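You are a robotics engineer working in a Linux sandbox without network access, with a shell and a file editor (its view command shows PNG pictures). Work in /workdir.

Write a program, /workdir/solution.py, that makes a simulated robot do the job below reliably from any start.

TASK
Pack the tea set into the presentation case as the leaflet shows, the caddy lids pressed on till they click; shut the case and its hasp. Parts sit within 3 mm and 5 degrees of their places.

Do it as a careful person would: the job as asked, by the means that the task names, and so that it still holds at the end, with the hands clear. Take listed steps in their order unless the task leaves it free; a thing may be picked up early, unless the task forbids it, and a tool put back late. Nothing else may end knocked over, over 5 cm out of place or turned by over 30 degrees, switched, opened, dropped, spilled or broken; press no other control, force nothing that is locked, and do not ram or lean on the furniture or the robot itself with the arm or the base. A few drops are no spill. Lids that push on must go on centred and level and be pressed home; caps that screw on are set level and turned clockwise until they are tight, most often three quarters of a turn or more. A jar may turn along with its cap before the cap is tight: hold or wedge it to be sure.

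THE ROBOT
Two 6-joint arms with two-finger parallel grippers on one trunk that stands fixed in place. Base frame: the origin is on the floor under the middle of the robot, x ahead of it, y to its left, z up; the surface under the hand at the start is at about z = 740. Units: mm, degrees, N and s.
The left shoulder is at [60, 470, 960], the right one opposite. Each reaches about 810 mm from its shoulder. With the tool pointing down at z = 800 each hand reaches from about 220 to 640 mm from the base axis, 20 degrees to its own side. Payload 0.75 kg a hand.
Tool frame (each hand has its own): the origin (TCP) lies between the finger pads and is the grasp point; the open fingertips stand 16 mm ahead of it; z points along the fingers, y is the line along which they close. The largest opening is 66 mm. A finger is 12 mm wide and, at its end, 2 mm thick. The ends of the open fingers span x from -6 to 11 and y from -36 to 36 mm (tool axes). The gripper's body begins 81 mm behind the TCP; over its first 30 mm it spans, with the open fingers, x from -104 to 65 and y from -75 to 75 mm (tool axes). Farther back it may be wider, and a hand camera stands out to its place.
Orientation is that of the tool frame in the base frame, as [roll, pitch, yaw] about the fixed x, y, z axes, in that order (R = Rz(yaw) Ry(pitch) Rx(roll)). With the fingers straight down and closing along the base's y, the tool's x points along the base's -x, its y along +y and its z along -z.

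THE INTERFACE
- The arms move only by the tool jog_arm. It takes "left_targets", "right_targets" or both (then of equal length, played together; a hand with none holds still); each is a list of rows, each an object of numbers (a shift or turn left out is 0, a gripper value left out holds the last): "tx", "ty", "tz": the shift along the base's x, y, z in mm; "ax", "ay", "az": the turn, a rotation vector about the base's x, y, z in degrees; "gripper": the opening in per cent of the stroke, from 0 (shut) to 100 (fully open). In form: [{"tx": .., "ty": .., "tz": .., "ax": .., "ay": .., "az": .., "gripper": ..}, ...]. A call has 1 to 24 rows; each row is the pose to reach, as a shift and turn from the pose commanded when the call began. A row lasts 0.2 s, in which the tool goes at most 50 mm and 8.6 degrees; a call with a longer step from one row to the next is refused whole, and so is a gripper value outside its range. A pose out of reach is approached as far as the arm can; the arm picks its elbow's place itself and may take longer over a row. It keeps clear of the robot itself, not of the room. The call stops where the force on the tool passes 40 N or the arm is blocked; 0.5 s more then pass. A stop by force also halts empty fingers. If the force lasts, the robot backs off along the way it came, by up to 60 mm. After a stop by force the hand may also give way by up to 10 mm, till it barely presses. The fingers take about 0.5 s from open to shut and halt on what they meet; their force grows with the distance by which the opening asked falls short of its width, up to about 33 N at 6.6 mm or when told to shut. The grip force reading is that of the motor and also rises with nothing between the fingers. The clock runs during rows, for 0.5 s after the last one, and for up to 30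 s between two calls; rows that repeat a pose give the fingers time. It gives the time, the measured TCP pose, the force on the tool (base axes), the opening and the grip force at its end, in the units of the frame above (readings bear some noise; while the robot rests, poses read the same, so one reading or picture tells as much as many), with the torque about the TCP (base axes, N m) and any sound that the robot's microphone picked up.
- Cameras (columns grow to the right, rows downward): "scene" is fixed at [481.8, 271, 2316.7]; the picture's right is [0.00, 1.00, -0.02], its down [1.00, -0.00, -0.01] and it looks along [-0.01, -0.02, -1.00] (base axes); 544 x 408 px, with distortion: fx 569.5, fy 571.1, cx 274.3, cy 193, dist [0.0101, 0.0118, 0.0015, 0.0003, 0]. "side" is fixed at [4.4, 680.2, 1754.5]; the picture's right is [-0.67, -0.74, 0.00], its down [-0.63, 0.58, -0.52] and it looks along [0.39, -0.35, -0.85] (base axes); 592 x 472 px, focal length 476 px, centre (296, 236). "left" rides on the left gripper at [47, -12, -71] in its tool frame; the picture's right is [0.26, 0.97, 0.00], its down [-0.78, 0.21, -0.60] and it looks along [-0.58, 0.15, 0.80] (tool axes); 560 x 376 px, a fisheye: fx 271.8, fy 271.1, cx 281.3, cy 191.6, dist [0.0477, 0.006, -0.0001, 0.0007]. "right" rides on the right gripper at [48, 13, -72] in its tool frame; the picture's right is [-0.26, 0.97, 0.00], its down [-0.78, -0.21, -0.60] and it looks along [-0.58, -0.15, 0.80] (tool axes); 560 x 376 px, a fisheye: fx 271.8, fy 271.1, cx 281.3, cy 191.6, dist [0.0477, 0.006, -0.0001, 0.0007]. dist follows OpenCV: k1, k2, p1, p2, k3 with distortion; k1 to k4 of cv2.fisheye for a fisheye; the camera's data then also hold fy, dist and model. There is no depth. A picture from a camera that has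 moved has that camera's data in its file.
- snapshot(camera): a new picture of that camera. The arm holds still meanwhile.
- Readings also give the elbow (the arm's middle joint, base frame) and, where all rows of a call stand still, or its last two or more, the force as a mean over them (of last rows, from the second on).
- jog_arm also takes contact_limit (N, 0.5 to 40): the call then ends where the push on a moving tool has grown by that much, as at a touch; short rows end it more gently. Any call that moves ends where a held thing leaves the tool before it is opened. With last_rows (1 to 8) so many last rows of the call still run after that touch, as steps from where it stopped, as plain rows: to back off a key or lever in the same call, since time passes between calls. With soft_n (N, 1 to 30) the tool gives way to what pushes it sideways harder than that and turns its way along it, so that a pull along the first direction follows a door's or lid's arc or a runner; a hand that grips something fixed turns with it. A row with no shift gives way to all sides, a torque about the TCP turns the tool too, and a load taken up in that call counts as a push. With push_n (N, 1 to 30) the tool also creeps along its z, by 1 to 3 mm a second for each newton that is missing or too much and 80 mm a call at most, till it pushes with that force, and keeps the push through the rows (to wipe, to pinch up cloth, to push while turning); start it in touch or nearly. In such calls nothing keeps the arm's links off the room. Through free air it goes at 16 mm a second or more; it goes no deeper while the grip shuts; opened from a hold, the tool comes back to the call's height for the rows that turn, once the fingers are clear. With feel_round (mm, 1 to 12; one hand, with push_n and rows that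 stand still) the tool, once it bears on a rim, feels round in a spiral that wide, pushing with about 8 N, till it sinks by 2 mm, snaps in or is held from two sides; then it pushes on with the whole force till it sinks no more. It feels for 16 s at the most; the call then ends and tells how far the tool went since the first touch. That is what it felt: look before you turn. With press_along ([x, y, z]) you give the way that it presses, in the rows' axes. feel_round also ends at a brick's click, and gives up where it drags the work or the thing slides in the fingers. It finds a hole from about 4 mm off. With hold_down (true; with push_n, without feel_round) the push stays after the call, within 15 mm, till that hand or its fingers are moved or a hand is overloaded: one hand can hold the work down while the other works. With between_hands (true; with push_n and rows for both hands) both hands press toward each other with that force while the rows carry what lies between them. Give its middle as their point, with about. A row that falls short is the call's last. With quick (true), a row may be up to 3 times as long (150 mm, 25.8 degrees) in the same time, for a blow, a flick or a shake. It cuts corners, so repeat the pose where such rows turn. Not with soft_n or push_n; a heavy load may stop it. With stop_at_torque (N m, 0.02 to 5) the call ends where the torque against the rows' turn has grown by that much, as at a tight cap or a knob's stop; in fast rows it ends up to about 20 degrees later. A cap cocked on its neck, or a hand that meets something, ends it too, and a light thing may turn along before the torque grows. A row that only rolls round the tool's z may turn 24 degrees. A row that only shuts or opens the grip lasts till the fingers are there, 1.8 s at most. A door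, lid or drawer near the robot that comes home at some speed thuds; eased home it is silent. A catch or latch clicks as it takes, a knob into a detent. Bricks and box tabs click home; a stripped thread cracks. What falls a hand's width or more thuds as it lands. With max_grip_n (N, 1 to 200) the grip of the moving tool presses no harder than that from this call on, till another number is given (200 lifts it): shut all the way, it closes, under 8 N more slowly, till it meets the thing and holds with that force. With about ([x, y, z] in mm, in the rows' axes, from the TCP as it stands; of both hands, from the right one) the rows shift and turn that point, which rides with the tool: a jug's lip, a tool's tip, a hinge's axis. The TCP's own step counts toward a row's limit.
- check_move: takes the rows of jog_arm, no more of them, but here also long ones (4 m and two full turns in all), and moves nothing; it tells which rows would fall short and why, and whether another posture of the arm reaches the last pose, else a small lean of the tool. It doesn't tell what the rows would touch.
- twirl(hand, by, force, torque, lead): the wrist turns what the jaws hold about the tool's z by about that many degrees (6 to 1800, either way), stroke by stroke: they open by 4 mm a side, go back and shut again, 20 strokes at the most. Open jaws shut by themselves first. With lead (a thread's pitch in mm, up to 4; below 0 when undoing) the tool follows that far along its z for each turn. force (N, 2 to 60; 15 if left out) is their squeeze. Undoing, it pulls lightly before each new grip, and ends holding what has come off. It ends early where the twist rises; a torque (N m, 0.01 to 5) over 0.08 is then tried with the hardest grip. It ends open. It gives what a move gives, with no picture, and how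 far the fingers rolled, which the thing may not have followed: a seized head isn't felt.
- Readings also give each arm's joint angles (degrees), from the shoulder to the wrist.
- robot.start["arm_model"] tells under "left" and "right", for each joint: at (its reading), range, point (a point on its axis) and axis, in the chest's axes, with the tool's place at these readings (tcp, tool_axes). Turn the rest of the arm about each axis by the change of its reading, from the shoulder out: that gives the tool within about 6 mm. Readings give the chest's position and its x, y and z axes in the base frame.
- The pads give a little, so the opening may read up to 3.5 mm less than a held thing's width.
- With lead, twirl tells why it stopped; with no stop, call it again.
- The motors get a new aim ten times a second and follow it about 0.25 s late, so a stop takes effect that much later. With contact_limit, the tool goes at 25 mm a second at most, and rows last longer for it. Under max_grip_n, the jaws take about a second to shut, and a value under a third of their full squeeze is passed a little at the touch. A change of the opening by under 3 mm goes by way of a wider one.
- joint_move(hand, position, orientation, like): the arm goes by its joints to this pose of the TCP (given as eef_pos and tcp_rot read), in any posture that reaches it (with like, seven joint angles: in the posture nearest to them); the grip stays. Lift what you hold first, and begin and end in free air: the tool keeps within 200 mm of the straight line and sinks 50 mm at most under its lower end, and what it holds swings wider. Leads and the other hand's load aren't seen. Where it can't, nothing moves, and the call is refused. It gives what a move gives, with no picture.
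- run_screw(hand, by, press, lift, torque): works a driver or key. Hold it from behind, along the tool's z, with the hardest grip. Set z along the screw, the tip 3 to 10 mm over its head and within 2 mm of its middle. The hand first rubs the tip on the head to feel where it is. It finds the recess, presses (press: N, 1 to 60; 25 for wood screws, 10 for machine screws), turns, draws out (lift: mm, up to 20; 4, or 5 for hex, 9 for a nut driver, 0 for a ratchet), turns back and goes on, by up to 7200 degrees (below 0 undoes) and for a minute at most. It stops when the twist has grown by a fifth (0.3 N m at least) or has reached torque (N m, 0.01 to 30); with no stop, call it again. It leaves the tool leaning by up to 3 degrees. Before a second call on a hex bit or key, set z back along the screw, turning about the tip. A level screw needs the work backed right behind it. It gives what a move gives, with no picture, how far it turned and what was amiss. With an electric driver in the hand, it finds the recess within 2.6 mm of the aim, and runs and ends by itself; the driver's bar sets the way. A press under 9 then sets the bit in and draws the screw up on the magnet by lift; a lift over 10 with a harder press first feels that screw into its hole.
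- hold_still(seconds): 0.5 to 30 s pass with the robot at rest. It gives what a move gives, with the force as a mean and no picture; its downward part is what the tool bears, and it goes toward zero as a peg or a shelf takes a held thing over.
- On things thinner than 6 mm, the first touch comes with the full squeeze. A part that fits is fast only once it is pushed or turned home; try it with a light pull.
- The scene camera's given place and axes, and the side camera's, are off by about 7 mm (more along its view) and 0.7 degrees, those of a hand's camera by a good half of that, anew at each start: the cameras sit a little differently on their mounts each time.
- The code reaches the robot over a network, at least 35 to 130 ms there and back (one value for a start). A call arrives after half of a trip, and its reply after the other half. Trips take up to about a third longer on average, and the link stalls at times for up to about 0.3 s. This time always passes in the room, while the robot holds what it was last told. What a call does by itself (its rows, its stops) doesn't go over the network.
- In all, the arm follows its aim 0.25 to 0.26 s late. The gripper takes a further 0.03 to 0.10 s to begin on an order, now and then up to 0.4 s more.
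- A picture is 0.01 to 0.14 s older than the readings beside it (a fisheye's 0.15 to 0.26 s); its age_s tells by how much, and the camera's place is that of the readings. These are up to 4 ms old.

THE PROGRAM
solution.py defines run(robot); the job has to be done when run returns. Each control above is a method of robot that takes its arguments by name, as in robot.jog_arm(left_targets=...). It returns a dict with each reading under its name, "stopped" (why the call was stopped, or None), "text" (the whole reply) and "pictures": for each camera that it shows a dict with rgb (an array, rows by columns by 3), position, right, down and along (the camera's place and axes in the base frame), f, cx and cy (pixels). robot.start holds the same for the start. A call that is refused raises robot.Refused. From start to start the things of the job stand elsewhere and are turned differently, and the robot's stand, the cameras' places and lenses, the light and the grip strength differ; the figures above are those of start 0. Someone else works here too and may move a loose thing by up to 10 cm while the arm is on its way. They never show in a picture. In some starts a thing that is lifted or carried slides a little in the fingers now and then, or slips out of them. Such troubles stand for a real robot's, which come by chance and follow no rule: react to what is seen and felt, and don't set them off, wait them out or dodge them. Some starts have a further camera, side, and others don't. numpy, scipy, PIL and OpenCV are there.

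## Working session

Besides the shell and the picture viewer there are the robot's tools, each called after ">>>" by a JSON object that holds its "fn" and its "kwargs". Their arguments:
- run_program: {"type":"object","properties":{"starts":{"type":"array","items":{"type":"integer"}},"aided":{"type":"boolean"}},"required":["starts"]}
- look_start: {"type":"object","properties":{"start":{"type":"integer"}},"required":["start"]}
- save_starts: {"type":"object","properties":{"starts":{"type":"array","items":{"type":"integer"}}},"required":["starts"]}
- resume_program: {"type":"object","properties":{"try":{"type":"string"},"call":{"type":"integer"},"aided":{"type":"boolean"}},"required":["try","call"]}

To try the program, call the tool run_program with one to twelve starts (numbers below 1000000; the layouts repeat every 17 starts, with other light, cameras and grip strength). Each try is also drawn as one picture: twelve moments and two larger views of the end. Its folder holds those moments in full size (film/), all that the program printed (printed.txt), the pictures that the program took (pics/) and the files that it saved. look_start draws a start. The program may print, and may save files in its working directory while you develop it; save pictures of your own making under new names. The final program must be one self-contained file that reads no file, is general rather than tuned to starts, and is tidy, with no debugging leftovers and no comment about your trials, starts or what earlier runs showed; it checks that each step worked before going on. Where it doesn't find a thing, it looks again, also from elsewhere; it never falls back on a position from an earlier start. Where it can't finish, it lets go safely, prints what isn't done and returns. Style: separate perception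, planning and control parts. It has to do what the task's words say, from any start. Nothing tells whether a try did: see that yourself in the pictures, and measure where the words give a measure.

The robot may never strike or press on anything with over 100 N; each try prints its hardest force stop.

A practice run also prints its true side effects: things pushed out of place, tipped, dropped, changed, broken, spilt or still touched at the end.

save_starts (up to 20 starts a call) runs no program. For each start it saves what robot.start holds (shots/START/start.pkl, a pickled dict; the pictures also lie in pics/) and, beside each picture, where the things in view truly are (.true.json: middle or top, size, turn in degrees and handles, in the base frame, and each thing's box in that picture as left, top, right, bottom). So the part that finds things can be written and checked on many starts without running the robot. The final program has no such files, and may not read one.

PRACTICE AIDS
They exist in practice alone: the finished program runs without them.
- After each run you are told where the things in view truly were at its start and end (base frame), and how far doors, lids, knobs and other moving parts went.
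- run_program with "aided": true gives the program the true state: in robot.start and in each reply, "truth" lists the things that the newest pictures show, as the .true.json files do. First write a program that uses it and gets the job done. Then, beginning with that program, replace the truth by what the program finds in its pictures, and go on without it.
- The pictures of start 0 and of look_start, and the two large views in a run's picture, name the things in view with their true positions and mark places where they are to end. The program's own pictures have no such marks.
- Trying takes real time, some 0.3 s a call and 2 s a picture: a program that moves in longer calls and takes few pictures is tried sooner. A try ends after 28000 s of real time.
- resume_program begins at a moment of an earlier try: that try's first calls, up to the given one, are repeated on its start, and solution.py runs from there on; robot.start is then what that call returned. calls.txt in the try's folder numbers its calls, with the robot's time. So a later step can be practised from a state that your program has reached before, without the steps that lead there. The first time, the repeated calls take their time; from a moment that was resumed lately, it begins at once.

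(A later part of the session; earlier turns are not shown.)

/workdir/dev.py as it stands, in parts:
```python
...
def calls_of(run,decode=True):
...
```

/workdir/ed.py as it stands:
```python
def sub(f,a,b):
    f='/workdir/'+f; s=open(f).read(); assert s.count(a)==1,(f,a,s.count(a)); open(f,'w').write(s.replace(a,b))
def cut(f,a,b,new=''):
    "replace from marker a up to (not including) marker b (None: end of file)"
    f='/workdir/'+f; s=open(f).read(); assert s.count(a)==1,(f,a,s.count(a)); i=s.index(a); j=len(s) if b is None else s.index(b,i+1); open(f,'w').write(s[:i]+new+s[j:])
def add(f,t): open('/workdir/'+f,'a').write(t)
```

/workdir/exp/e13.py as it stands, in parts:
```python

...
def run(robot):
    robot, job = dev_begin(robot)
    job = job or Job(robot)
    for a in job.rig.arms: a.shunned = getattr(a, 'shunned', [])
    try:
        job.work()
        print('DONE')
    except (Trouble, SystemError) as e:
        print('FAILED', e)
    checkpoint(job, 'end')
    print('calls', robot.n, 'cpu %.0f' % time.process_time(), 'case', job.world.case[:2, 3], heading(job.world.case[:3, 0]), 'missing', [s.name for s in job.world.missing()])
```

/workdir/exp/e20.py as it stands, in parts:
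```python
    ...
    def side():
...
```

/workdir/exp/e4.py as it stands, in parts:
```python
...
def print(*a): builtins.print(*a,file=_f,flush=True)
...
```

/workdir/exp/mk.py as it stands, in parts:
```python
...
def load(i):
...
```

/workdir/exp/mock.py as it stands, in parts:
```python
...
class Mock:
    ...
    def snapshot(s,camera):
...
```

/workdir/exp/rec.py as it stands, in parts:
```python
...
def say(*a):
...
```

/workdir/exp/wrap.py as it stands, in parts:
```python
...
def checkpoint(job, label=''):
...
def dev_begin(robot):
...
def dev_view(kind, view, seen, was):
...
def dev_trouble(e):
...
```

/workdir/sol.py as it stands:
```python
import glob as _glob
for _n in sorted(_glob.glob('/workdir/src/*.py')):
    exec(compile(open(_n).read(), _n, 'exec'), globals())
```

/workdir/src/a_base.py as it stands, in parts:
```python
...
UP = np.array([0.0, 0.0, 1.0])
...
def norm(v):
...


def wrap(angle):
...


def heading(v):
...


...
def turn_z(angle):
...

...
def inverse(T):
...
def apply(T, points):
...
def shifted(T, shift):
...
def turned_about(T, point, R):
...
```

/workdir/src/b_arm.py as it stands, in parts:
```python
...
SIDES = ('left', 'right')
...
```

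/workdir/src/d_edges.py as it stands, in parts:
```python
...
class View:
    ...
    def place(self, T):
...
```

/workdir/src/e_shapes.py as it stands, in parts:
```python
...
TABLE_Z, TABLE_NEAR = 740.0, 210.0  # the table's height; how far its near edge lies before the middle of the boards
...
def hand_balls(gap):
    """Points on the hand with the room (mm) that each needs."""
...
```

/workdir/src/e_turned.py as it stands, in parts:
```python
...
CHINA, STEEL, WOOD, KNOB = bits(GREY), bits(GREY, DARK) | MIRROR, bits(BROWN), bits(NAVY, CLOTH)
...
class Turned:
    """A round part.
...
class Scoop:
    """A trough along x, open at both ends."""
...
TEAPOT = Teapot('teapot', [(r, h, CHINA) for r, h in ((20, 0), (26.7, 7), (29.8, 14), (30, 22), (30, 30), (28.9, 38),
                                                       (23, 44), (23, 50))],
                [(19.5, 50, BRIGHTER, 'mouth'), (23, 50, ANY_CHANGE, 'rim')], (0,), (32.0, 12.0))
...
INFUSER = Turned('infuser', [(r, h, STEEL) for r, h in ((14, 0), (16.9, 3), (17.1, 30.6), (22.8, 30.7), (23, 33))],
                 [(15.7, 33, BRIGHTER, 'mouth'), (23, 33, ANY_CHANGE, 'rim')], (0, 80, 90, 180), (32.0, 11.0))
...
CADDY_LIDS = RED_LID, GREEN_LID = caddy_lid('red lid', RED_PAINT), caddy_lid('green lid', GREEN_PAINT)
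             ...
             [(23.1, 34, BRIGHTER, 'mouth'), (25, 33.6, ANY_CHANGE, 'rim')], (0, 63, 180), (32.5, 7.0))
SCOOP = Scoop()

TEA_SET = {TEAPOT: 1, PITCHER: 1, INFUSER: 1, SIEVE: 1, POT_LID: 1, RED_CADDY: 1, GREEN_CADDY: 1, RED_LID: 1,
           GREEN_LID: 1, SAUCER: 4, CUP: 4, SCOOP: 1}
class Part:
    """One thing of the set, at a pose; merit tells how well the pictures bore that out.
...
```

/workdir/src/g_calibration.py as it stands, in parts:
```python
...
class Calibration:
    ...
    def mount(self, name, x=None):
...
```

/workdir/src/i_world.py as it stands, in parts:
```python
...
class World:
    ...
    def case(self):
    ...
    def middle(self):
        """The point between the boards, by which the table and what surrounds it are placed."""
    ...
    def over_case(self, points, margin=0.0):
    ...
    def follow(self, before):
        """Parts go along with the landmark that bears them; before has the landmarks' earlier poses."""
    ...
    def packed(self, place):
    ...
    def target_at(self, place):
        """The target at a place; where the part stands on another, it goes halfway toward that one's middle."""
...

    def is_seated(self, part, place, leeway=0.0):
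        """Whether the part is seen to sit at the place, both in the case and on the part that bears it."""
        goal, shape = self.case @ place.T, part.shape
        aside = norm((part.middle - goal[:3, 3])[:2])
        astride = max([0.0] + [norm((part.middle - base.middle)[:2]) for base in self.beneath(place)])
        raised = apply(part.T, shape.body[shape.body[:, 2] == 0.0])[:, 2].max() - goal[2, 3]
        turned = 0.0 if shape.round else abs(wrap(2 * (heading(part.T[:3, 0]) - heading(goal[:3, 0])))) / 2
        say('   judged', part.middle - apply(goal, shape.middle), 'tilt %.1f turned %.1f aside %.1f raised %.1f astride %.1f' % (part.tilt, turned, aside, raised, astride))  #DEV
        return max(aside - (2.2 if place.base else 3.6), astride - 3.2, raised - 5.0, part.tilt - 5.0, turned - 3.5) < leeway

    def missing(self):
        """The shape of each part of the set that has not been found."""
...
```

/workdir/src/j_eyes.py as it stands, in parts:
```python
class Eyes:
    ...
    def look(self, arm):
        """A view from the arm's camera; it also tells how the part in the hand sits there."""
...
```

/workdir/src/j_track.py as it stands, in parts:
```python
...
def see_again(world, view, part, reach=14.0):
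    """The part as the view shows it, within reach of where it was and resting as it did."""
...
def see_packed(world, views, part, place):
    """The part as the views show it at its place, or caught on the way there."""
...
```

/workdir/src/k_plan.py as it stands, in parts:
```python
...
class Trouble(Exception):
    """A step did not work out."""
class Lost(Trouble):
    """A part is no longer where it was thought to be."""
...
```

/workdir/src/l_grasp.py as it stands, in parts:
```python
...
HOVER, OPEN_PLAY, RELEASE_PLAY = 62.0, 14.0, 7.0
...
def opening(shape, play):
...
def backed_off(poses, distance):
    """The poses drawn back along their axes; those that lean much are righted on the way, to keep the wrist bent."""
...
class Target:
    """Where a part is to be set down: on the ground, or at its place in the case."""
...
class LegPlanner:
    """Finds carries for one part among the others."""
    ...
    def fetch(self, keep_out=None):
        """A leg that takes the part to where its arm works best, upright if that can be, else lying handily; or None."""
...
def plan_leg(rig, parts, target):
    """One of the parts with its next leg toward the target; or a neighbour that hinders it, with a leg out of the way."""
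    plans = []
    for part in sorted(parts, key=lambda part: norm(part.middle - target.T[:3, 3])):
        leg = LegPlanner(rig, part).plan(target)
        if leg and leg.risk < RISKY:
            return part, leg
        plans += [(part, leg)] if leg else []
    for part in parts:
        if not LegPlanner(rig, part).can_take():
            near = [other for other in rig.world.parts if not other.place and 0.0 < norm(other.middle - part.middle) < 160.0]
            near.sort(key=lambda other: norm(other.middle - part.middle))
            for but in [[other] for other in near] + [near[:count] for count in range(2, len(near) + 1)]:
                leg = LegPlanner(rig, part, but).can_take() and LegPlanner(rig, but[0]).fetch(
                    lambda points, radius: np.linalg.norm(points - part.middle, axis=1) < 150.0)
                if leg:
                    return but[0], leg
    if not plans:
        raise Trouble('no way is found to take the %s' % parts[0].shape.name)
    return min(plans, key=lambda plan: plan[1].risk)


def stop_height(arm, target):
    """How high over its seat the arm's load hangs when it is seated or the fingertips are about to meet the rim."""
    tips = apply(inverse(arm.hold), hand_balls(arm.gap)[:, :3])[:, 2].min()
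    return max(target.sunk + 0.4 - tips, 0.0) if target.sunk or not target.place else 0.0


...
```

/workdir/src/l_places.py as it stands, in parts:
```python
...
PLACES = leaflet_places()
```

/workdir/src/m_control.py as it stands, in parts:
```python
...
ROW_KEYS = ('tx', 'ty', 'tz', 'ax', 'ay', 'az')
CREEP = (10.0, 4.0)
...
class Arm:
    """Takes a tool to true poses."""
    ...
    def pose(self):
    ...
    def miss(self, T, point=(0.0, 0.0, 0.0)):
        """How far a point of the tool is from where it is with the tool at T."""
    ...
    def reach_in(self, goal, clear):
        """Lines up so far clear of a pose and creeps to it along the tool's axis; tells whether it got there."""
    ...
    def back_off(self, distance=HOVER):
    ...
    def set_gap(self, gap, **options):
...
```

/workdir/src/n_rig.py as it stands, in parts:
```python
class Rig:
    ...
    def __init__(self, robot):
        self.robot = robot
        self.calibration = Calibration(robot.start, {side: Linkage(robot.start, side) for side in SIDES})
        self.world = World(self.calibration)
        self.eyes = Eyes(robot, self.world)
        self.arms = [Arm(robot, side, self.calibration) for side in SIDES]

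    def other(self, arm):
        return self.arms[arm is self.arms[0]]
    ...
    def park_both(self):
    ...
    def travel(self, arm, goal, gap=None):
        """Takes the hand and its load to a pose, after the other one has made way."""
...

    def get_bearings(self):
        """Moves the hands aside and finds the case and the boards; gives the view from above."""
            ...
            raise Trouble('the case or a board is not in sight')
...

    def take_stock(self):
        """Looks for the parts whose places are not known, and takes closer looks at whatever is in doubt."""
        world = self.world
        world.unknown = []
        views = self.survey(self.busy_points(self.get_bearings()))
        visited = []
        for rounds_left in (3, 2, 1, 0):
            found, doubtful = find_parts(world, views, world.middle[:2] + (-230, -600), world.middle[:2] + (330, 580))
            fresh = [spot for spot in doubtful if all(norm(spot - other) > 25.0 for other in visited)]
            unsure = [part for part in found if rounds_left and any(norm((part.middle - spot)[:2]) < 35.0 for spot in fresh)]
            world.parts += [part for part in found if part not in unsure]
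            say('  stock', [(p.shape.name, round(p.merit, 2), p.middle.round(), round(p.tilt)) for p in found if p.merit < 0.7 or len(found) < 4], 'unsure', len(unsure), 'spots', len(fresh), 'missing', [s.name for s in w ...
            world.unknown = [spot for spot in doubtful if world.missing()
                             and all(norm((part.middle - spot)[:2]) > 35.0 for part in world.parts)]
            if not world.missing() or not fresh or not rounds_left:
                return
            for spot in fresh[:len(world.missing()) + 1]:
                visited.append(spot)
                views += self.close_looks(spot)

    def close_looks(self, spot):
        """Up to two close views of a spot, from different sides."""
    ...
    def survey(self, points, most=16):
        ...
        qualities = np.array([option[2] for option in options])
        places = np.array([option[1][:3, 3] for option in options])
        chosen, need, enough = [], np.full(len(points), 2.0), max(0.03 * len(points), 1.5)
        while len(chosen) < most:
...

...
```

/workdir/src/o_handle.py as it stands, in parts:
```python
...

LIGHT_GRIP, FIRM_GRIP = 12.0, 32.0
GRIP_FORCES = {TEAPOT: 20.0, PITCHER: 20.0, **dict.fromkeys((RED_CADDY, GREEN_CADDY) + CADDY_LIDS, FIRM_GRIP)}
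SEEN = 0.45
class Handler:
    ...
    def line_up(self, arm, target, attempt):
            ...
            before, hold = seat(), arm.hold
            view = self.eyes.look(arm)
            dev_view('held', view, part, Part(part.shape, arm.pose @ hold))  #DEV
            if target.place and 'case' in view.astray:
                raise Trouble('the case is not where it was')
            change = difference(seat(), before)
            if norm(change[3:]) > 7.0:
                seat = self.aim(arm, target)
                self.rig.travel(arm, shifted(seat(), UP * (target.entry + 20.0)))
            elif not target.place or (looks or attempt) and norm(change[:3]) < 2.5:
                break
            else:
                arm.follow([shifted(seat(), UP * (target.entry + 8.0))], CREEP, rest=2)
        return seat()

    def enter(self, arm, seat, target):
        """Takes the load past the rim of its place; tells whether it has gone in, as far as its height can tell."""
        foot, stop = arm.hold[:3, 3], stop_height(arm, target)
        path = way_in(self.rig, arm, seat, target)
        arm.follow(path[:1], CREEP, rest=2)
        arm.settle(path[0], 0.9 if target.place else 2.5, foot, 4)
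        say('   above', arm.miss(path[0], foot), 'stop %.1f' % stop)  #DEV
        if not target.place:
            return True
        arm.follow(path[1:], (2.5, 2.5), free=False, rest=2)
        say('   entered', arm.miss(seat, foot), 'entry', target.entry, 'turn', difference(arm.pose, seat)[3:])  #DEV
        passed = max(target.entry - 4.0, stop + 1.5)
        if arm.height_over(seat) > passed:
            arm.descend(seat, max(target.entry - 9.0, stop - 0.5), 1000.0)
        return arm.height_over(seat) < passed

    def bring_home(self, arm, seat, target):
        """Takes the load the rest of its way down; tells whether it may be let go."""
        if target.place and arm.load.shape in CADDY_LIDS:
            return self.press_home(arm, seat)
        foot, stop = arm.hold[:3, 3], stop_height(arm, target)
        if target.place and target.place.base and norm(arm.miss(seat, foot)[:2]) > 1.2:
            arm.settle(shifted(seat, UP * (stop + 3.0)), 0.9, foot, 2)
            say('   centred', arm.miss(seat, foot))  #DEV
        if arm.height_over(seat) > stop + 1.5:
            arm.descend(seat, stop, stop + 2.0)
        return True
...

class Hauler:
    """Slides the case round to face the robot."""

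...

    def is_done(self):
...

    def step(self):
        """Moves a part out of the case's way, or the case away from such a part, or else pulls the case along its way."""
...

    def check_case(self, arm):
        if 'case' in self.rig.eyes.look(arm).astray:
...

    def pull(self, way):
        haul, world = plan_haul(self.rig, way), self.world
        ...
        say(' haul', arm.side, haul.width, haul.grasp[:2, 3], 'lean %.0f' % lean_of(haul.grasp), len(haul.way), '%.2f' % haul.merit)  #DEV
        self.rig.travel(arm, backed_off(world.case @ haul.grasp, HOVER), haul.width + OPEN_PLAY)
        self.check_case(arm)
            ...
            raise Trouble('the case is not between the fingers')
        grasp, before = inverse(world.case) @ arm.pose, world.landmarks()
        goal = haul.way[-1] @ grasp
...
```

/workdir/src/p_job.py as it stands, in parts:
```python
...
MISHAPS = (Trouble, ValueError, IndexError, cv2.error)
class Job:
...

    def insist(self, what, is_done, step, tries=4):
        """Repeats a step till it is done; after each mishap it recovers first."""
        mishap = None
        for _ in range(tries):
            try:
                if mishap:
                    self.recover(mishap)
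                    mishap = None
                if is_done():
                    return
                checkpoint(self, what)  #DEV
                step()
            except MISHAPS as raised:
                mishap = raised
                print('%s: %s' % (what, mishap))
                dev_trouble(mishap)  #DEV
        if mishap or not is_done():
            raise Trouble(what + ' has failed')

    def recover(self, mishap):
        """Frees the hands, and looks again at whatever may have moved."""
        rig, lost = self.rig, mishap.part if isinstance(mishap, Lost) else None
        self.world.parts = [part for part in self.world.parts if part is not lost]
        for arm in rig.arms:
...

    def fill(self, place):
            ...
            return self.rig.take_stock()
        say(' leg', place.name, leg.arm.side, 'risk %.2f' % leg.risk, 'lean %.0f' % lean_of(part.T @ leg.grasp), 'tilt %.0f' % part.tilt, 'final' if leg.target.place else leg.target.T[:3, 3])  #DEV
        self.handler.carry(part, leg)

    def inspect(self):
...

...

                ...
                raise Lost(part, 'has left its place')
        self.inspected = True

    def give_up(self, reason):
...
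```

```bash
cd /workdir; cat > /tmp/e.py <<'EOF'
from ed import *
sub('src/l_grasp.py','''    tips = apply(inverse(arm.hold), hand_balls(arm.gap)[:, :3])[:, 2].min()
''','''    up = target.T[2, :3]
    tips = (apply(inverse(arm.hold), hand_balls(arm.gap)[:, :3]) @ up).min() - (arm.load.shape.body @ up).min()
''')
sub('src/l_grasp.py',"raise Trouble('no way is found to take the %s' % parts[0].shape.name)","raise Lost(parts[0], 'cannot be taken as it lies')")
sub('src/l_grasp.py','''def stop_height(arm, target):''','''def plan_twist(rig, teapot):
    """The arm and its grasp, in the case's frame, that take the packed teapot by its neck."""
    stack = [part for part in rig.world.parts if norm((part.middle - teapot.middle)[:2]) < 15.0]
    neck = Part(TEAPOT_NECK, shifted(teapot.T, UP * (TEAPOT.height - TEAPOT_NECK.grip[0])))
    leg = LegPlanner(rig, neck, stack).leg(neck.T, Target(neck.T))
    if not leg:
        raise Trouble('no way is found to turn the teapot')
    return leg.arm, inverse(rig.world.case) @ neck.T @ leg.grasp


def stop_height(arm, target):''')
sub('src/e_turned.py','''SCOOP = Scoop()
''','''SCOOP = Scoop()
TEAPOT_NECK = Turned('teapot', [(23, 0, CHINA), (23, 10.3, CHINA), (6.5, 15.4, KNOB), (6.5, 25, KNOB)], [], (0,), (6.0, 11.0))
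''')
sub('src/i_world.py','''    def is_seated(self, part, place, leeway=0.0):''','''    def skew(self, part):
        """The angle by which a part that is not round is turned from the case's long side."""
        return 0.0 if part.shape.round else wrap(2 * (heading(part.T[:3, 0]) - heading(self.case[:3, 0]))) / 2

    def is_seated(self, part, place, leeway=0.0):''')
sub('src/i_world.py',"turned = 0.0 if shape.round else abs(wrap(2 * (heading(part.T[:3, 0]) - heading(goal[:3, 0])))) / 2","turned = abs(self.skew(part))")
sub('src/i_world.py',"(2.2 if place.base else 3.6)","(2.0 if place.base else 3.6)")
# let_go
cut('src/o_handle.py',"        view = self.eyes.look(arm)\n        seen = see_packed(world, [view], part, place) if place","class Hauler:",'''        view = self.eyes.look(arm)
        seen = see_packed(world, [view], part, place) if place else see_again(world, view, part)
        dev_view('left', view, seen, part)  #DEV
        if place and seen.merit < SEEN:
            seen = see_packed(world, self.rig.close_looks(apply(T, UP * part.shape.height)), part, place)
        if seen.merit < SEEN:
            part.place = None
            raise Lost(part, 'is not seen where it was set down')
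        part.T = seen.T
        if place:
            self.judge(part, place)

    def judge(self, part, place):
        """Takes the part for packed, or leaves it to be set there anew, each time with more leeway.

        Once in, the infuser and a caddy's lid cannot be lifted without what bears them.
        """
        leeway = 2.0 if part.shape is INFUSER else 0.3 * part.tries
        part.tries += 1
        if part.shape in CADDY_LIDS or self.world.is_seated(part, place, leeway):
            part.T = pose([*part.middle[:2], place.T[2, 3] + TABLE_Z], turn_z(heading(part.T[:3, 0])))
        else:
            part.place = None

    def straighten(self, teapot):
        """Turns the packed teapot back by its neck, if what was put into it has left it askew."""
        rig, world = self.rig, self.world
        for _ in range(3):
            seen = see_packed(world, rig.close_looks(apply(teapot.T, UP * TEAPOT.height)), teapot, teapot.place)
            say('   teapot #%d merit %.2f skew %.1f' % (rig.robot.n, seen.merit, world.skew(seen)))  #DEV
            if seen.merit < SEEN or abs(world.skew(seen)) < 2.8:
                return
            arm, grasp = plan_twist(rig, teapot)
            rig.take_hold(arm, grasp, TEAPOT_NECK.width, LIGHT_GRIP)
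            arm.follow([turned_about(arm.pose, teapot.middle, turn_z(-world.skew(seen)))], (2.0, 1.0), free=False, rest=2)
            arm.set_gap(opening(TEAPOT_NECK, RELEASE_PLAY))
            arm.back_off()
            teapot.T = pose(teapot.T[:3, 3], turn_z(-world.skew(seen)) @ turn_z(heading(seen.T[:3, 0])))


''')
cut('src/o_handle.py',"    def check_case(self, arm):","    def pull(self, way):")
cut('src/o_handle.py',"        self.rig.travel(arm, backed_off(world.case @ haul.grasp, HOVER)","        grasp, before = inverse(world.case)","        self.rig.take_hold(arm, haul.grasp, haul.width, FULL_GRIP)\n")
sub('src/o_handle.py',"LIGHT_GRIP, FIRM_GRIP = 12.0, 32.0","LIGHT_GRIP, FIRM_GRIP, FULL_GRIP = 12.0, 32.0, 200.0")
sub('src/n_rig.py','''    def get_bearings(self):''','''    def take_hold(self, arm, grasp, width, force):
        """Shuts the fingers on the case or on something packed; the grasp is given in the case's frame."""
        world = self.world
        self.travel(arm, backed_off(world.case @ grasp, HOVER), width + OPEN_PLAY)
        self.check_case(arm)
        arm.follow([backed_off(world.case @ grasp, 20.0)], rest=2)
        self.check_case(arm)
        if not arm.reach_in(world.case @ grasp, 20.0):
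            raise Trouble('the case cannot be reached as it was seen')
        arm.set_gap(0.0, max_grip_n=force)
        say('   grip', arm.miss(world.case @ grasp), 'gap', arm.gap)  #DEV
        if abs(arm.gap - width) > 6.0:
            raise Trouble('the fingers have missed their hold')

    def check_case(self, arm):
        if 'case' in self.eyes.look(arm).astray:
            raise Trouble('the case is not where it was')

    def get_bearings(self):''')
# searching again from elsewhere
sub('src/n_rig.py',"        self.arms = [Arm(robot, side, self.calibration) for side in SIDES]\n","        self.arms = [Arm(robot, side, self.calibration) for side in SIDES]\n        self.vain_views = []  # where the hands were in searches that have left a part missing\n")
sub('src/n_rig.py',"""            if not world.missing() or not fresh or not rounds_left:
                return
""","""            if not world.missing() or not fresh or not rounds_left:
                break
""")
sub('src/n_rig.py',"""                views += self.close_looks(spot)
""","""                views += self.close_looks(spot)
        self.vain_eyes = self.vain_eyes + [view.eye for view in views] if world.missing() else []
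""")
sub('src/n_rig.py',"self.vain_views = []  # where the hands were in searches that have left a part missing","self.vain_eyes = []  # where the cameras were in searches that have left a part missing")
sub('src/n_rig.py',"""        places = np.array([option[1][:3, 3] for option in options])
""","""        places = np.array([T[:3, 3] for _, T, _ in options])
        eyes = np.array([(T @ self.calibration.mount(arm.side))[:3, 3] for arm, T, _ in options])
        for eye in self.vain_eyes:
            qualities[np.linalg.norm(eyes - eye, axis=1) < 70.0] *= 0.5
""")
sub('src/p_job.py',"""        self.inspected = True
""","""        self.handler.straighten(world.packed(PLACES[0]))
        self.inspected = True
""")
cut('src/p_job.py',"    def insist(self, what","    def recover(self, mishap):",'''    def insist(self, what, is_done, step, tries=4):
        """Repeats a step till it is done, but not after the same mishap four times; after each it recovers first."""
        mishap, mishaps = None, []
        for _ in range(tries):
            try:
                if mishap:
                    self.recover(mishap)
                    mishap = None
                if is_done():
                    return
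                checkpoint(self, what)  #DEV
                step()
            except MISHAPS as raised:
                mishap = raised
                mishaps.append(str(mishap))
                print('%s: %s' % (what, mishap))
                dev_trouble(mishap)  #DEV
                if mishaps.count(str(mishap)) == 4:
                    break
        if mishap or not is_done():
            raise Trouble(what + ' has failed')

''')
cut('src/p_job.py',"        world = self.world\n        loose = [part for part in world.parts if not part.place]","        say(' leg'",'''        world = self.world
        if not any(part.shape is place.shape and not part.place for part in world.parts):
            self.rig.take_stock()
        loose = [part for part in world.parts if not part.place]
        fallen = [part for part in loose if world.over_case(part.middle)]
        parts = [part for part in fallen or loose if part.shape is place.shape]
        if parts:
            part, leg = plan_leg(self.rig, parts, world.target_at(place))
        elif fallen:
            part, leg = fallen[0], LegPlanner(self.rig, fallen[0]).fetch()
            if not leg:
                raise Lost(part, 'cannot be taken out of the case')
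        else:
            raise Trouble('the %s is not found' % place.shape.name)
''')
EOF
./py /tmp/e.py; grep -n "class Lost" -A12 src/*.py; cat exp/rec.py | head -50; sed -n 1,30p exp/e12.py 2>/dev/null
```

```text
src/k_plan.py:14:class Lost(Trouble):
src/k_plan.py-15-    """A part is no longer where it was thought to be."""
src/k_plan.py-16-
src/k_plan.py-17-    def __init__(self, part, how):
src/k_plan.py-18-        super().__init__('the %s %s' % (part.shape.name, how))
src/k_plan.py-19-        self.part = part
src/k_plan.py-20-
src/k_plan.py-21-
src/k_plan.py-22-def between(a, b, shift_step, turn_step):
src/k_plan.py-23-    """Poses on the straight way from a to b, without a."""
src/k_plan.py-24-    d = difference(b, a)
src/k_plan.py-25-    count = max(1, math.ceil(max(norm(d[:3]) / shift_step, norm(d[3:]) / turn_step)))
src/k_plan.py-26-    return [moved(a, d * i / count) for i in range(1, count + 1)]

# ---------------- development wrapper (not part of the final program)
import pickle as _pickle
np.set_printoptions(suppress=True, precision=1, linewidth=200)
_LOGF = open('log.txt', 'w')
def say(*a):
    print(*a, file=_LOGF, flush=True)
class Recorder:
    def __init__(s, robot):
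        s._r = robot; s.start = robot.start; s.Refused = robot.Refused; s.n = 0; s.last = robot.start
        s._f = open('calls.pkl', 'wb'); s._put('start', {}, robot.start)
    def _put(s, name, kw, o):
        o = dict(o)
        if o.get('pictures'):
            o['pictures'] = {c: dict(p, rgb=cv2.imencode('.png', np.asarray(p['rgb'])[..., :3], [cv2.IMWRITE_PNG_COMPRESSION, 1])[1].tobytes()) for c, p in o['pictures'].items()}
        _pickle.dump((name, kw, o), s._f); s._f.flush()
    def __getattr__(s, name):
        f = getattr(s._r, name)
        def call(**kw):
            o = f(**kw); s.n += 1; s._put(name, kw, o); s.last = o if 'time_s' in o else s.last
            extra = {k: v for k, v in o.items() if not k.startswith(('left_', 'right_', 'chest')) and k not in ('text', 'pictures', 'truth', 'time_s', 'stops so far') and 'allow a turn' not in k and not k.startswith('stopped in') and v}
            if extra: say('   call', s.n, name, extra)
            return o
        return call
    def note(s, kind, **k):
        _pickle.dump(('note', dict(k, kind=kind, n=s.n), {}), s._f); s._f.flush()

def run(robot):
    robot, job = dev_begin(robot)
    job.world.lid_touched = job.world.hasp_shut = False
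    try:
        job.shut()
    except Trouble as e:
        print('FAILED', e)
    checkpoint(job, 'end')
```

```bash
cd /workdir; cat > exp/e14.py <<'EOF'

def run(robot):
    robot, job = dev_begin(robot)
    rig, world = job.rig, job.world
    rig.vain_eyes = []
    teapot = world.packed(PLACES[0])
    def truth():
        o = robot.snapshot(camera='scene')
        print([(t['name'][:10], t['centre'], t['yaw']) for t in o['truth'] if t['name'] in ('teapot', 'infuser', 'teapot lid', 'presentation case')])
    for angle in (0, -8, 8, -6):
        if angle:
            arm, grasp = plan_twist(rig, teapot)
            rig.take_hold(arm, grasp, TEAPOT_NECK.width, LIGHT_GRIP)
            arm.follow([turned_about(arm.pose, teapot.middle, turn_z(angle * 0.6))], (2.0, 1.0), free=False, rest=2)
            arm.set_gap(opening(TEAPOT_NECK, RELEASE_PLAY))
            arm.back_off()
        rig.park_both(); truth()
        job.handler.straighten(teapot)
        rig.park_both(); truth()
EOF
sed -i "s/for a in job.rig.arms: a.shunned = getattr(a, 'shunned', \[\])/job.rig.vain_eyes = getattr(job.rig, 'vain_eyes', [])/" exp/e13.py
grep -n "def rig_of" -A14 mk.py; grep "checkpoint" runs/034_start8/log.txt | head -14; (timeout 500 ./py exp/mock.py 0 2>&1 | tail -8)
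```

```text
== checkpoint 0 finding the parts t 0.0 cpu 2
== checkpoint 49 turning the case toward the robot t 113.2 cpu 33
== checkpoint 63 turning the case toward the robot t 137.5 cpu 36
== checkpoint 77 packing the teapot t 168.2 cpu 42
== checkpoint 93 packing the teapot t 195.6 cpu 45
== checkpoint 112 packing the pitcher t 223.2 cpu 48
== checkpoint 134 packing the infuser t 254.3 cpu 50
== checkpoint 157 packing the sieve t 285.3 cpu 51
== checkpoint 174 packing the teapot lid t 310.9 cpu 53
== checkpoint 200 packing the red caddy t 349.5 cpu 56
== checkpoint 215 packing the red caddy t 373.7 cpu 57
== checkpoint 233 packing the green caddy t 403.5 cpu 59
== checkpoint 247 packing the green caddy t 427.5 cpu 61
== checkpoint 267 packing the red lid t 459.8 cpu 62
 leg cup 3 right risk 0.56 lean 0 tilt 0 [290.65   7.94 740.  ]
 leg cup 3 left risk 0.20 lean 0 tilt 0 final
 leg cup 4 right risk 0.66 lean 30 tilt 0 final
 leg scoop right risk 0.80 lean 0 tilt 0 [290.65  79.94 740.  ]
 leg scoop left risk 0.39 lean 0 tilt 0 final
 lid left lean 50 40
 hasp left lean 42
calls 494 cpu 64grep: mk.py: No such file or directory
```

```bash
cd /workdir; ./build exp/rec.py exp/wrap.py exp/e14.py; echo "034_start8 200" > resume.txt
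```

```text
3548 solution.py
```

>>> {"fn": "resume_program", "kwargs": {"try": "034_start8", "call": 200, "aided": true}}

```text
start 8: the program ran to its end; ended at 497 s after 83 calls; force stops 0; side effects: none; picture: runs/035_start8/film.png
truly, at the start (base frame, mm): presentation case middle [482.0, 10.0, 762.0], turned -175.0 degrees; teapot middle [278.0, 377.0, 770.0], turned -99.0 degrees; infuser middle [304.0, 240.0, 764.0], turned -138.0 degrees; teapot lid middle [392.0, 204.0, 757.0], turned -66.0 degrees; pitcher middle [524.0, 514.0, 765.0], turned -174.0 degrees; tea sieve middle [600.0, 273.0, 757.0], turned -17.0 degrees; red caddy middle [397.0, 419.0, 777.0], turned 86.0 degrees; green caddy middle [514.0, 378.0, 777.0], turned 132.0 degrees; bamboo saucer middle [319.0, -221.0, 755.0], turned -170.0 degrees; flowered cup middle [560.0, -418.0, 765.0], turned 81.0 degrees; bamboo saucer middle [341.0, -317.0, 755.0], turned 83.0 degrees; flowered cup middle [569.0, -341.0, 765.0], turned 34.0 degrees; bamboo saucer middle [537.0, -208.0, 755.0], turned 59.0 degrees; flowered cup middle [364.0, -487.0, 757.0], turned 111.0 degrees; bamboo saucer middle [459.0, -369.0, 755.0], turned -15.0 degrees; flowered cup middle [725.0, -252.0, 757.0], turned 93.0 degrees
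truly, at the end (base frame, mm): presentation case middle [464.0, 19.0, 762.0], turned -90.0 degrees; teapot middle [518.0, 112.0, 774.0], turned -94.0 degrees; infuser middle [519.0, 111.0, 785.0], turned 116.0 degrees; teapot lid middle [519.0, 111.0, 808.0], turned -138.0 degrees; pitcher middle [522.0, 7.0, 777.0], turned 97.0 degrees; tea sieve middle [520.0, 7.0, 801.0], turned -42.0 degrees; red caddy middle [397.0, 419.0, 777.0], turned 86.0 degrees; green caddy middle [514.0, 378.0, 777.0], turned 132.0 degrees; bamboo saucer middle [321.0, -229.0, 755.0], turned -170.0 degrees; flowered cup middle [562.0, -426.0, 765.0], turned 81.0 degrees; bamboo saucer middle [343.0, -325.0, 755.0], turned 83.0 degrees; flowered cup middle [571.0, -349.0, 765.0], turned 34.0 degrees; bamboo saucer middle [539.0, -216.0, 755.0], turned 59.0 degrees; flowered cup middle [364.0, -487.0, 757.0], turned 111.0 degrees; bamboo saucer middle [461.0, -377.0, 755.0], turned -16.0 degrees; flowered cup middle [725.0, -252.0, 757.0], turned 93.0 degrees
[('presentati', [464.0, 18.0, 762.0], -90.0), ('teapot', [520.0, 108.0, 774.0], -88.0), ('infuser', [522.0, 106.0, 785.0], 122.0), ('teapot lid', [521.0, 107.0, 808.0], -134.0)]
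[('presentati', [464.0, 18.0, 762.0], -90.0), ('teapot', [520.0, 108.0, 774.0], -88.0), ('infuser', [522.0, 106.0, 785.0], 122.0), ('teapot lid', [521.0, 107.0, 808.0], -134.0)]
[('presentati', [464.0, 18.0, 762.0], -90.0), ('teapot', [518.0, 111.0, 774.0], -94.0), ('infuser', [519.0, 111.0, 785.0], 115.0), ('teapot lid', [519.0, 111.0, 808.0], -141.0)]
[('presentati', [464.0, 19.0, 762.0], -90.0), ('teapot', [518.0, 112.0, 774.0], -92.0), ('infuser', [519.0, 112.0, 785.0], 117.0), ('teapot lid', [519.0, 111.0, 808.0], -137.0)]
[('presentati', [464.0, 19.0, 762.0], -90.0), ('teapot', [519.0, 111.0, 774.0], -92.0), ('infuser', [521.0, 110.0, 785.0], 118.0), ('teapot lid', [521.0, 110.0, 808.0], -136.0)]
[('presentati', [464.0, 19.0, 762.0], -90.0), ('teapot', [519.0, 111.0, 774.0], -92.0), ('infuser', [521.0, 110.0, 785.0], 118.0), ('teapot lid', [521.0, 110.0, 808.0], -136.0)]
[('presentati', [464.0, 19.0, 762.0], -90.0), ('teapot', [518.0, 112.0, 774.0], -94.0), ('infuser', [519.0, 111.0, 785.0], 116.0), ('teapot lid', [519.0, 111.0, 808.0], -138.0)]
[('presentati', [464.0, 19.0, 762.0], -90.0), ('teapot', [518.0, 112.0, 774.0], -94.0), ('infuser', [519.0, 111.0, 785.0], 116.0), ('teapot lid', [519.0, 111.0, 808.0], -138.0)]
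```

```bash
cd /workdir; cut -c1-200 runs/035_start8/log.txt
```

```text
   teapot #7 merit 0.43 skew 2.2
   reached [-0.3  0.1  0.5]
   grip [-1.2  0.5 -1.6] gap 48.6
   teapot #27 merit 0.47 skew -3.1
   reached [-0.8  0.9 -0.3]
   grip [-1.3  1.2 -3.1] gap 49.8
   teapot #41 merit 0.42 skew -1.2
   reached [-0.1  1.2 -1.5]
   grip [-0.3  1.6 -3.5] gap 50.7
   teapot #60 merit 0.40 skew -1.5
   reached [-0.1  2.4 -4. ]
   grip [-0.5  1.6 -1.7] gap 47.9
   teapot #81 merit 0.44 skew -3.0
```

```bash
cd /workdir; cat exp/t2.py; ./py exp/t2.py 035_start8 14 22 | cut -c1-220; ./py exp/t2.py 035_start8 33 37 | cut -c1-220;  ./py exp/t2.py 035_start8 50 55 | cut -c1-220
```

```text
from mk import *
C=[c for c in calls_of(sys.argv[1],False) if c[0]!='note']
for i in range(int(sys.argv[2]),int(sys.argv[3])+1):
    name,kw,o=C[i]
    if name!='jog_arm':
        print(i,name,[(t['name'],t['centre'],t['tilt']) for t in o.get('truth') or [] if t['name'] in sys.argv[4:]]); continue
    side='left' if 'left_targets' in kw else 'right'; rows=kw[side+'_targets']
    print(i,side,len(rows),{k:v for k,v in kw.items() if 'targets' not in k},np.round([rows[-1][k] for k in ROW_KEYS],1),'->',o[side+'_eef_pos'],o[side+'_finger_gap'],o[side+'_finger_force'],o[side+'_force'],o['time_s'],o['stopped'] or '',o.get('heard',''))
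    if o['stopped']: print(np.round([[r[k] for k in ROW_KEYS] for r in rows],0)); print([(t['name'],t['centre'],t['tilt']) for t in o.get('truth') or [] if t['name'] in sys.argv[4:]])
14 snapshot []
15 left 3 {} [ 3.3 -1.9 19.3 -1.1 -1.6 -0.4] -> [515.4, 109.9, 828.4] 60.1 0.1 [10.3, -8.0, -3.9] 376.0  
16 left 4 {} [ -3.2   1.  -37.7   1.    1.4   0.4] -> [515.7, 109.3, 811.2] 60.1 0.0 [3.1, -2.2, 2.1] 377.4  
17 left 1 {'max_grip_n': 12.0} [0. 0. 0. 0. 0. 0.] -> [514.9, 109.7, 809.2] 48.6 9.7 [-6.4, 4.4, 5.6] 379.1  
18 left 7 {} [ 2.8 -1.5 17.3 -1.1 -1.7 -4.8] -> [514.5, 110.7, 812.7] 45.7 9.8 [-5.1, 3.4, -3.6] 381.3  
19 left 1 {} [0. 0. 0. 0. 0. 0.] -> [515.2, 110.7, 812.0] 53.6 0.2 [16.5, -13.1, -2.5] 382.3  
20 left 6 {} [-0.8  1.3 69.2 -0.4 -0.7 -0.5] -> [515.2, 110.6, 877.1] 53.6 0.0 [-2.1, 1.3, -4.8] 384.0  
21 left 24 {} [-202.   315.1   58.1    1.6   11.   140.1] -> [317.0, 422.7, 957.7] 65.5 0.1 [7.3, -1.3, 1.7] 389.5  
22 left 4 {} [ 0. -0. -0.  0.  0.  0.] -> [316.2, 422.8, 957.3] 65.5 0.1 [7.9, -1.5, 1.3] 390.8  
33 left 5 {} [  0.2  -0.1 -20.2  -0.    0.   -0.1] -> [515.2, 110.1, 810.3] 60.0 0.0 [1.8, -1.7, 3.0] 409.6  
34 left 1 {'max_grip_n': 12.0} [0. 0. 0. 0. 0. 0.] -> [514.8, 110.3, 807.7] 49.8 9.8 [-8.1, 6.4, 5.7] 411.2  
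35 left 6 {} [ 2.  -2.5  6.3 -0.4 -0.2  3.7] -> [516.4, 110.3, 810.6] 45.6 9.9 [-0.6, 1.0, 2.2] 413.0  
36 left 1 {} [0. 0. 0. 0. 0. 0.] -> [516.6, 110.1, 810.5] 52.4 0.0 [0.4, 0.1, 1.9] 413.9  
37 left 7 {} [ 1.6  1.1 79.4 -0.9 -1.3 -0.6] -> [516.9, 110.6, 872.1] 52.4 0.2 [2.8, -2.4, -4.8] 415.9  
50 left 1 {'max_grip_n': 12.0} [0. 0. 0. 0. 0. 0.] -> [515.1, 111.1, 807.0] 50.7 9.3 [3.2, -3.0, 7.4] 439.8  
51 left 7 {} [ 2.4 -1.9  5.3 -0.1 -0.1  5.2] -> [517.2, 109.9, 811.6] 44.6 9.6 [-8.1, 6.5, 2.5] 441.8  
52 left 1 {} [0. 0. 0. 0. 0. 0.] -> [517.2, 109.8, 811.5] 52.5 0.1 [-7.0, 6.1, 1.9] 442.8  
53 left 6 {} [ 2.2  0.2 82.3 -1.2 -1.4 -0.7] -> [517.0, 109.8, 872.9] 52.5 0.0 [1.1, -1.0, -5.4] 444.5  
54 left 24 {} [-203.9  315.9   60.7    2.1    9.9  130.2] -> [317.9, 422.1, 957.9] 65.8 0.1 [7.3, -1.5, 2.6] 449.9  
55 left 3 {} [ 0.  0. -0.  0.  0.  0.] -> [317.7, 422.2, 957.8] 65.8 0.0 [6.8, -1.9, 1.8] 451.0  
```

```bash
cd /workdir; cat > /tmp/e.py <<'EOF'
from ed import *
sub('src/l_grasp.py',"shifted(teapot.T, UP * (TEAPOT.height - TEAPOT_NECK.grip[0])))","rig.world.case @ teapot.place.T @ pose(UP * TEAPOT.profile[-2, 1]))")
sub('src/e_turned.py',"[], (0,), (6.0, 11.0))","[], (0,), (6.0, 12.5))")
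cut('src/o_handle.py',"            if seen.merit < SEEN or abs(world.skew(seen)) < 2.8:","            arm.set_gap(opening(TEAPOT_NECK",'''            skew = world.skew(seen)
            if abs(skew) < 2.8:
                return
            arm, grasp = plan_twist(rig, teapot)
            rig.take_hold(arm, grasp, TEAPOT_NECK.width, LIGHT_GRIP)
            held, foot = world.case @ grasp, apply(world.case, teapot.place.T[:3, 3])
            arm.follow([held], CREEP, free=False, rest=2)
            arm.follow([turned_about(held, foot, turn_z(-1.2 * skew))], (2.0, 1.0), free=False, rest=2)
''')
sub('src/o_handle.py',"            teapot.T = pose(teapot.T[:3, 3], turn_z(-world.skew(seen)) @ turn_z(heading(seen.T[:3, 0])))","            teapot.T = pose(foot, turn_z(heading(seen.T[:3, 0]) - skew))")
sub('exp/e14.py',"""            arm.follow([turned_about(arm.pose, teapot.middle, turn_z(angle * 0.6))], (2.0, 1.0), free=False, rest=2)
""","""            held, foot = world.case @ grasp, apply(world.case, teapot.place.T[:3, 3])
            arm.follow([held], CREEP, free=False, rest=2)
            arm.follow([turned_about(held, foot, turn_z(angle * 0.8))], (2.0, 1.0), free=False, rest=2)
""")
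sub('exp/e14.py',"(0, -8, 8, -6)","(3, -6, 6)")
EOF
./py /tmp/e.py; ./build exp/rec.py exp/wrap.py exp/e14.py
```

```text
3553 solution.py
```

>>> {"fn": "resume_program", "kwargs": {"try": "034_start8", "call": 200, "aided": true}}

```text
start 8: the program ran to its end; ended at 450 s after 60 calls; force stops 0; side effects: none; picture: runs/036_start8/film.png
truly, at the start (base frame, mm): presentation case middle [482.0, 10.0, 762.0], turned -175.0 degrees; teapot middle [278.0, 377.0, 770.0], turned -99.0 degrees; infuser middle [304.0, 240.0, 764.0], turned -138.0 degrees; teapot lid middle [392.0, 204.0, 757.0], turned -66.0 degrees; pitcher middle [524.0, 514.0, 765.0], turned -174.0 degrees; tea sieve middle [600.0, 273.0, 757.0], turned -17.0 degrees; red caddy middle [397.0, 419.0, 777.0], turned 86.0 degrees; green caddy middle [514.0, 378.0, 777.0], turned 132.0 degrees; bamboo saucer middle [319.0, -221.0, 755.0], turned -170.0 degrees; flowered cup middle [560.0, -418.0, 765.0], turned 81.0 degrees; bamboo saucer middle [341.0, -317.0, 755.0], turned 83.0 degrees; flowered cup middle [569.0, -341.0, 765.0], turned 34.0 degrees; bamboo saucer middle [537.0, -208.0, 755.0], turned 59.0 degrees; flowered cup middle [364.0, -487.0, 757.0], turned 111.0 degrees; bamboo saucer middle [459.0, -369.0, 755.0], turned -15.0 degrees; flowered cup middle [725.0, -252.0, 757.0], turned 93.0 degrees
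truly, at the end (base frame, mm): presentation case middle [464.0, 18.0, 762.0], turned -90.0 degrees; teapot middle [518.0, 107.0, 774.0], turned -93.0 degrees; infuser middle [520.0, 107.0, 785.0], turned 117.0 degrees; teapot lid middle [520.0, 107.0, 808.0], turned -136.0 degrees; pitcher middle [522.0, 7.0, 777.0], turned 97.0 degrees; tea sieve middle [521.0, 6.0, 801.0], turned -42.0 degrees; red caddy middle [397.0, 419.0, 777.0], turned 86.0 degrees; green caddy middle [514.0, 378.0, 777.0], turned 132.0 degrees; bamboo saucer middle [321.0, -229.0, 755.0], turned -170.0 degrees; flowered cup middle [562.0, -426.0, 765.0], turned 81.0 degrees; bamboo saucer middle [343.0, -325.0, 755.0], turned 83.0 degrees; flowered cup middle [571.0, -349.0, 765.0], turned 34.0 degrees; bamboo saucer middle [539.0, -216.0, 755.0], turned 59.0 degrees; flowered cup middle [364.0, -487.0, 757.0], turned 111.0 degrees; bamboo saucer middle [461.0, -377.0, 755.0], turned -16.0 degrees; flowered cup middle [725.0, -252.0, 757.0], turned 93.0 degrees
[('presentati', [464.0, 18.0, 762.0], -90.0), ('teapot', [520.0, 108.0, 774.0], -89.0), ('infuser', [521.0, 108.0, 785.0], 122.0), ('teapot lid', [521.0, 108.0, 808.0], -134.0)]
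[('presentati', [464.0, 18.0, 762.0], -90.0), ('teapot', [520.0, 108.0, 774.0], -89.0), ('infuser', [521.0, 108.0, 785.0], 122.0), ('teapot lid', [521.0, 108.0, 808.0], -134.0)]
[('presentati', [464.0, 18.0, 762.0], -90.0), ('teapot', [519.0, 109.0, 774.0], -94.0), ('infuser', [520.0, 108.0, 785.0], 116.0), ('teapot lid', [520.0, 108.0, 808.0], -139.0)]
[('presentati', [464.0, 18.0, 762.0], -90.0), ('teapot', [519.0, 109.0, 774.0], -94.0), ('infuser', [520.0, 108.0, 785.0], 116.0), ('teapot lid', [520.0, 108.0, 808.0], -139.0)]
[('presentati', [464.0, 18.0, 762.0], -90.0), ('teapot', [518.0, 107.0, 774.0], -93.0), ('infuser', [520.0, 107.0, 785.0], 117.0), ('teapot lid', [520.0, 107.0, 808.0], -136.0)]
[('presentati', [464.0, 18.0, 762.0], -90.0), ('teapot', [518.0, 107.0, 774.0], -93.0), ('infuser', [520.0, 107.0, 785.0], 117.0), ('teapot lid', [520.0, 107.0, 808.0], -136.0)]
```

```bash
cd /workdir; cut -c1-200 runs/036_start8/log.txt
```

```text
   reached [-1.1  0.4 -1.6]
   grip [-1.4  0.8 -3.9] gap 49.9
   teapot #17 merit 0.42 skew 0.9
   reached [-1.5  1.  -2.5]
   grip [ 0.9  1.  -0.6] gap 45.8
   teapot #38 merit 0.40 skew -2.2
   reached [-0.6  0.4 -0.2]
   grip [-0.7  0.5 -4.1] gap 49.5
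   teapot #58 merit 0.41 skew -1.7
```

```bash
cd /workdir; cat > /tmp/q.py <<'EOF'
from mk import *
C=[c for c in calls_of('036_start8',False) if c[0]!='note']
for i,(name,kw,o) in enumerate(C):
    if name=='jog_arm' and 'left_targets' in kw and o['left_eef_pos'][2]<835:
        rows=kw['left_targets']; print(i,len(rows),np.round([rows[-1][k] for k in ROW_KEYS],1),o['left_eef_pos'],o['left_tcp_rot'],o['left_finger_gap'],o['left_finger_force'],o['left_force'],o['left_moment'])
EOF
cp /tmp/q.py exp/q.py; ./py exp/q.py | cut -c1-220; grep -h "left #\|judged" runs/034_start8/log.txt | head -4
```

```text
3 4 [ -2.4   2.3 -47.3   0.7   1.    1.1] [516.9, 108.6, 832.4] [-179.7, 4.5, 42.3] 60.3 0.1 [0.9, -1.0, 3.8] [0.12, 0.22, -0.04]
5 5 [ -0.3  -0.  -20.2  -0.    0.1  -0.1] [516.2, 108.8, 810.3] [-179.5, 4.5, 42.5] 60.3 0.1 [3.3, -4.2, 2.6] [0.15, 0.21, -0.02]
6 1 [0. 0. 0. 0. 0. 0.] [516.1, 109.1, 808.1] [-179.7, 4.7, 42.5] 49.9 9.5 [13.4, -10.0, 6.9] [0.27, 0.13, 0.02]
7 3 [ 5.4 -4.8 25.1 -1.4 -2.2 -0.2] [517.6, 109.1, 812.7] [179.9, 4.4, 42.2] 45.3 9.5 [5.0, -3.3, -7.0] [-0.06, -0.13, 0.04]
8 5 [ -3.7   1.7 -19.    1.1   1.8   2.7] [517.7, 108.4, 812.7] [-179.8, 4.5, 44.4] 45.3 9.5 [-15.8, 13.1, 0.2] [-0.1, -0.24, 0.01]
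9 1 [0. 0. 0. 0. 0. 0.] [518.3, 107.5, 814.0] [-179.8, 4.6, 44.8] 53.5 0.1 [-16.2, 11.8, 1.6] [-0.1, -0.26, 0.02]
23 4 [ -1.2   3.8 -47.5   0.6   0.9   1.3] [516.5, 108.4, 832.5] [179.7, 4.4, 42.1] 60.2 0.1 [2.3, -2.7, 2.9] [0.13, 0.26, 0.0]
25 5 [  0.6  -0.6 -19.2  -0.1  -0.1  -0.2] [515.8, 109.5, 809.4] [-179.9, 4.6, 42.2] 60.2 0.0 [-10.6, 8.4, 0.9] [-0.13, -0.27, 0.04]
26 3 [ 1.8 -2.3  4.9 -0.2 -0.5  0.1] [518.4, 109.6, 811.2] [-179.9, 4.3, 42.5] 60.2 0.0 [3.1, -1.0, 0.6] [0.27, 0.16, -0.05]
27 1 [0. 0. 0. 0. 0. 0.] [518.3, 109.4, 811.5] [180.0, 4.4, 42.5] 45.8 9.4 [-8.7, 6.8, -0.5] [-0.15, -0.29, 0.05]
28 3 [ 0.6 -2.2 15.4 -1.  -1.1 -0.4] [517.2, 108.5, 811.8] [-180.0, 4.7, 42.3] 45.3 9.6 [14.0, -9.7, -4.3] [0.05, 0.03, -0.01]
29 7 [ 0.1  0.6 -0.1  0.  -0.5 -4.8] [516.9, 109.6, 814.1] [179.6, 4.5, 37.6] 45.3 9.6 [-1.3, 0.9, -5.1] [-0.19, -0.11, 0.02]
30 1 [0. 0. 0. 0. 0. 0.] [517.3, 109.8, 814.4] [179.6, 4.4, 37.4] 52.9 0.1 [4.0, -2.5, -3.1] [-0.13, -0.05, 0.04]
44 4 [ -0.6   2.9 -48.9   0.5   1.    1.2] [516.7, 108.6, 831.9] [-179.9, 4.5, 42.1] 59.6 0.0 [2.2, -1.5, 3.0] [0.15, 0.21, -0.02]
46 5 [ -0.1  -0.2 -20.1  -0.1   0.   -0.1] [516.5, 108.9, 811.6] [-179.9, 4.5, 42.3] 59.6 0.1 [2.6, -1.6, 2.5] [0.18, 0.25, 0.0]
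47 1 [0. 0. 0. 0. 0. 0.] [516.5, 109.0, 807.8] [-179.8, 4.6, 42.8] 49.5 8.4 [7.2, -5.2, 7.1] [0.15, 0.01, 0.11]
48 3 [ 5.  -4.9 24.2 -1.3 -2.1 -0.2] [518.0, 108.3, 814.8] [179.8, 4.5, 42.3] 44.9 9.7 [9.9, -6.9, -3.4] [0.18, 0.29, 0.03]
49 7 [ -5.5   3.4 -23.8   1.6   2.3   5.1] [517.2, 107.8, 811.6] [-179.7, 4.4, 47.0] 44.8 9.6 [-1.8, 2.1, 3.6] [0.07, 0.17, -0.05]
50 1 [0. 0. 0. 0. 0. 0.] [516.4, 108.6, 807.8] [-179.1, 4.5, 47.4] 52.9 0.0 [-4.1, 3.8, 2.4] [0.12, 0.05, -0.02]
   left #63 teapot lid merit 0.75 d [-0.1  0.2 -0.2  0.   0.   0.1] tilt 0.0 {'c': '20/21', 'l': '34/35'} 
   left #93 teapot merit 0.69 d [ 2.  -1.2  0.8 -0.   0.   0.4] tilt 0.0 {'c': '125/131', 'l': '31/33', 'r': '6/10'} 
   left #112 teapot merit 0.75 d [-1.5  0.7 -0.7 -0.1  0.5  0.8] tilt 0.5 {'c': '120/129', 'l': '35/46'} 
   judged [-1.3  0.7 -0.7] tilt 0.5 turned 0.8 aside 1.5 raised -0.5 astride 0.0
```

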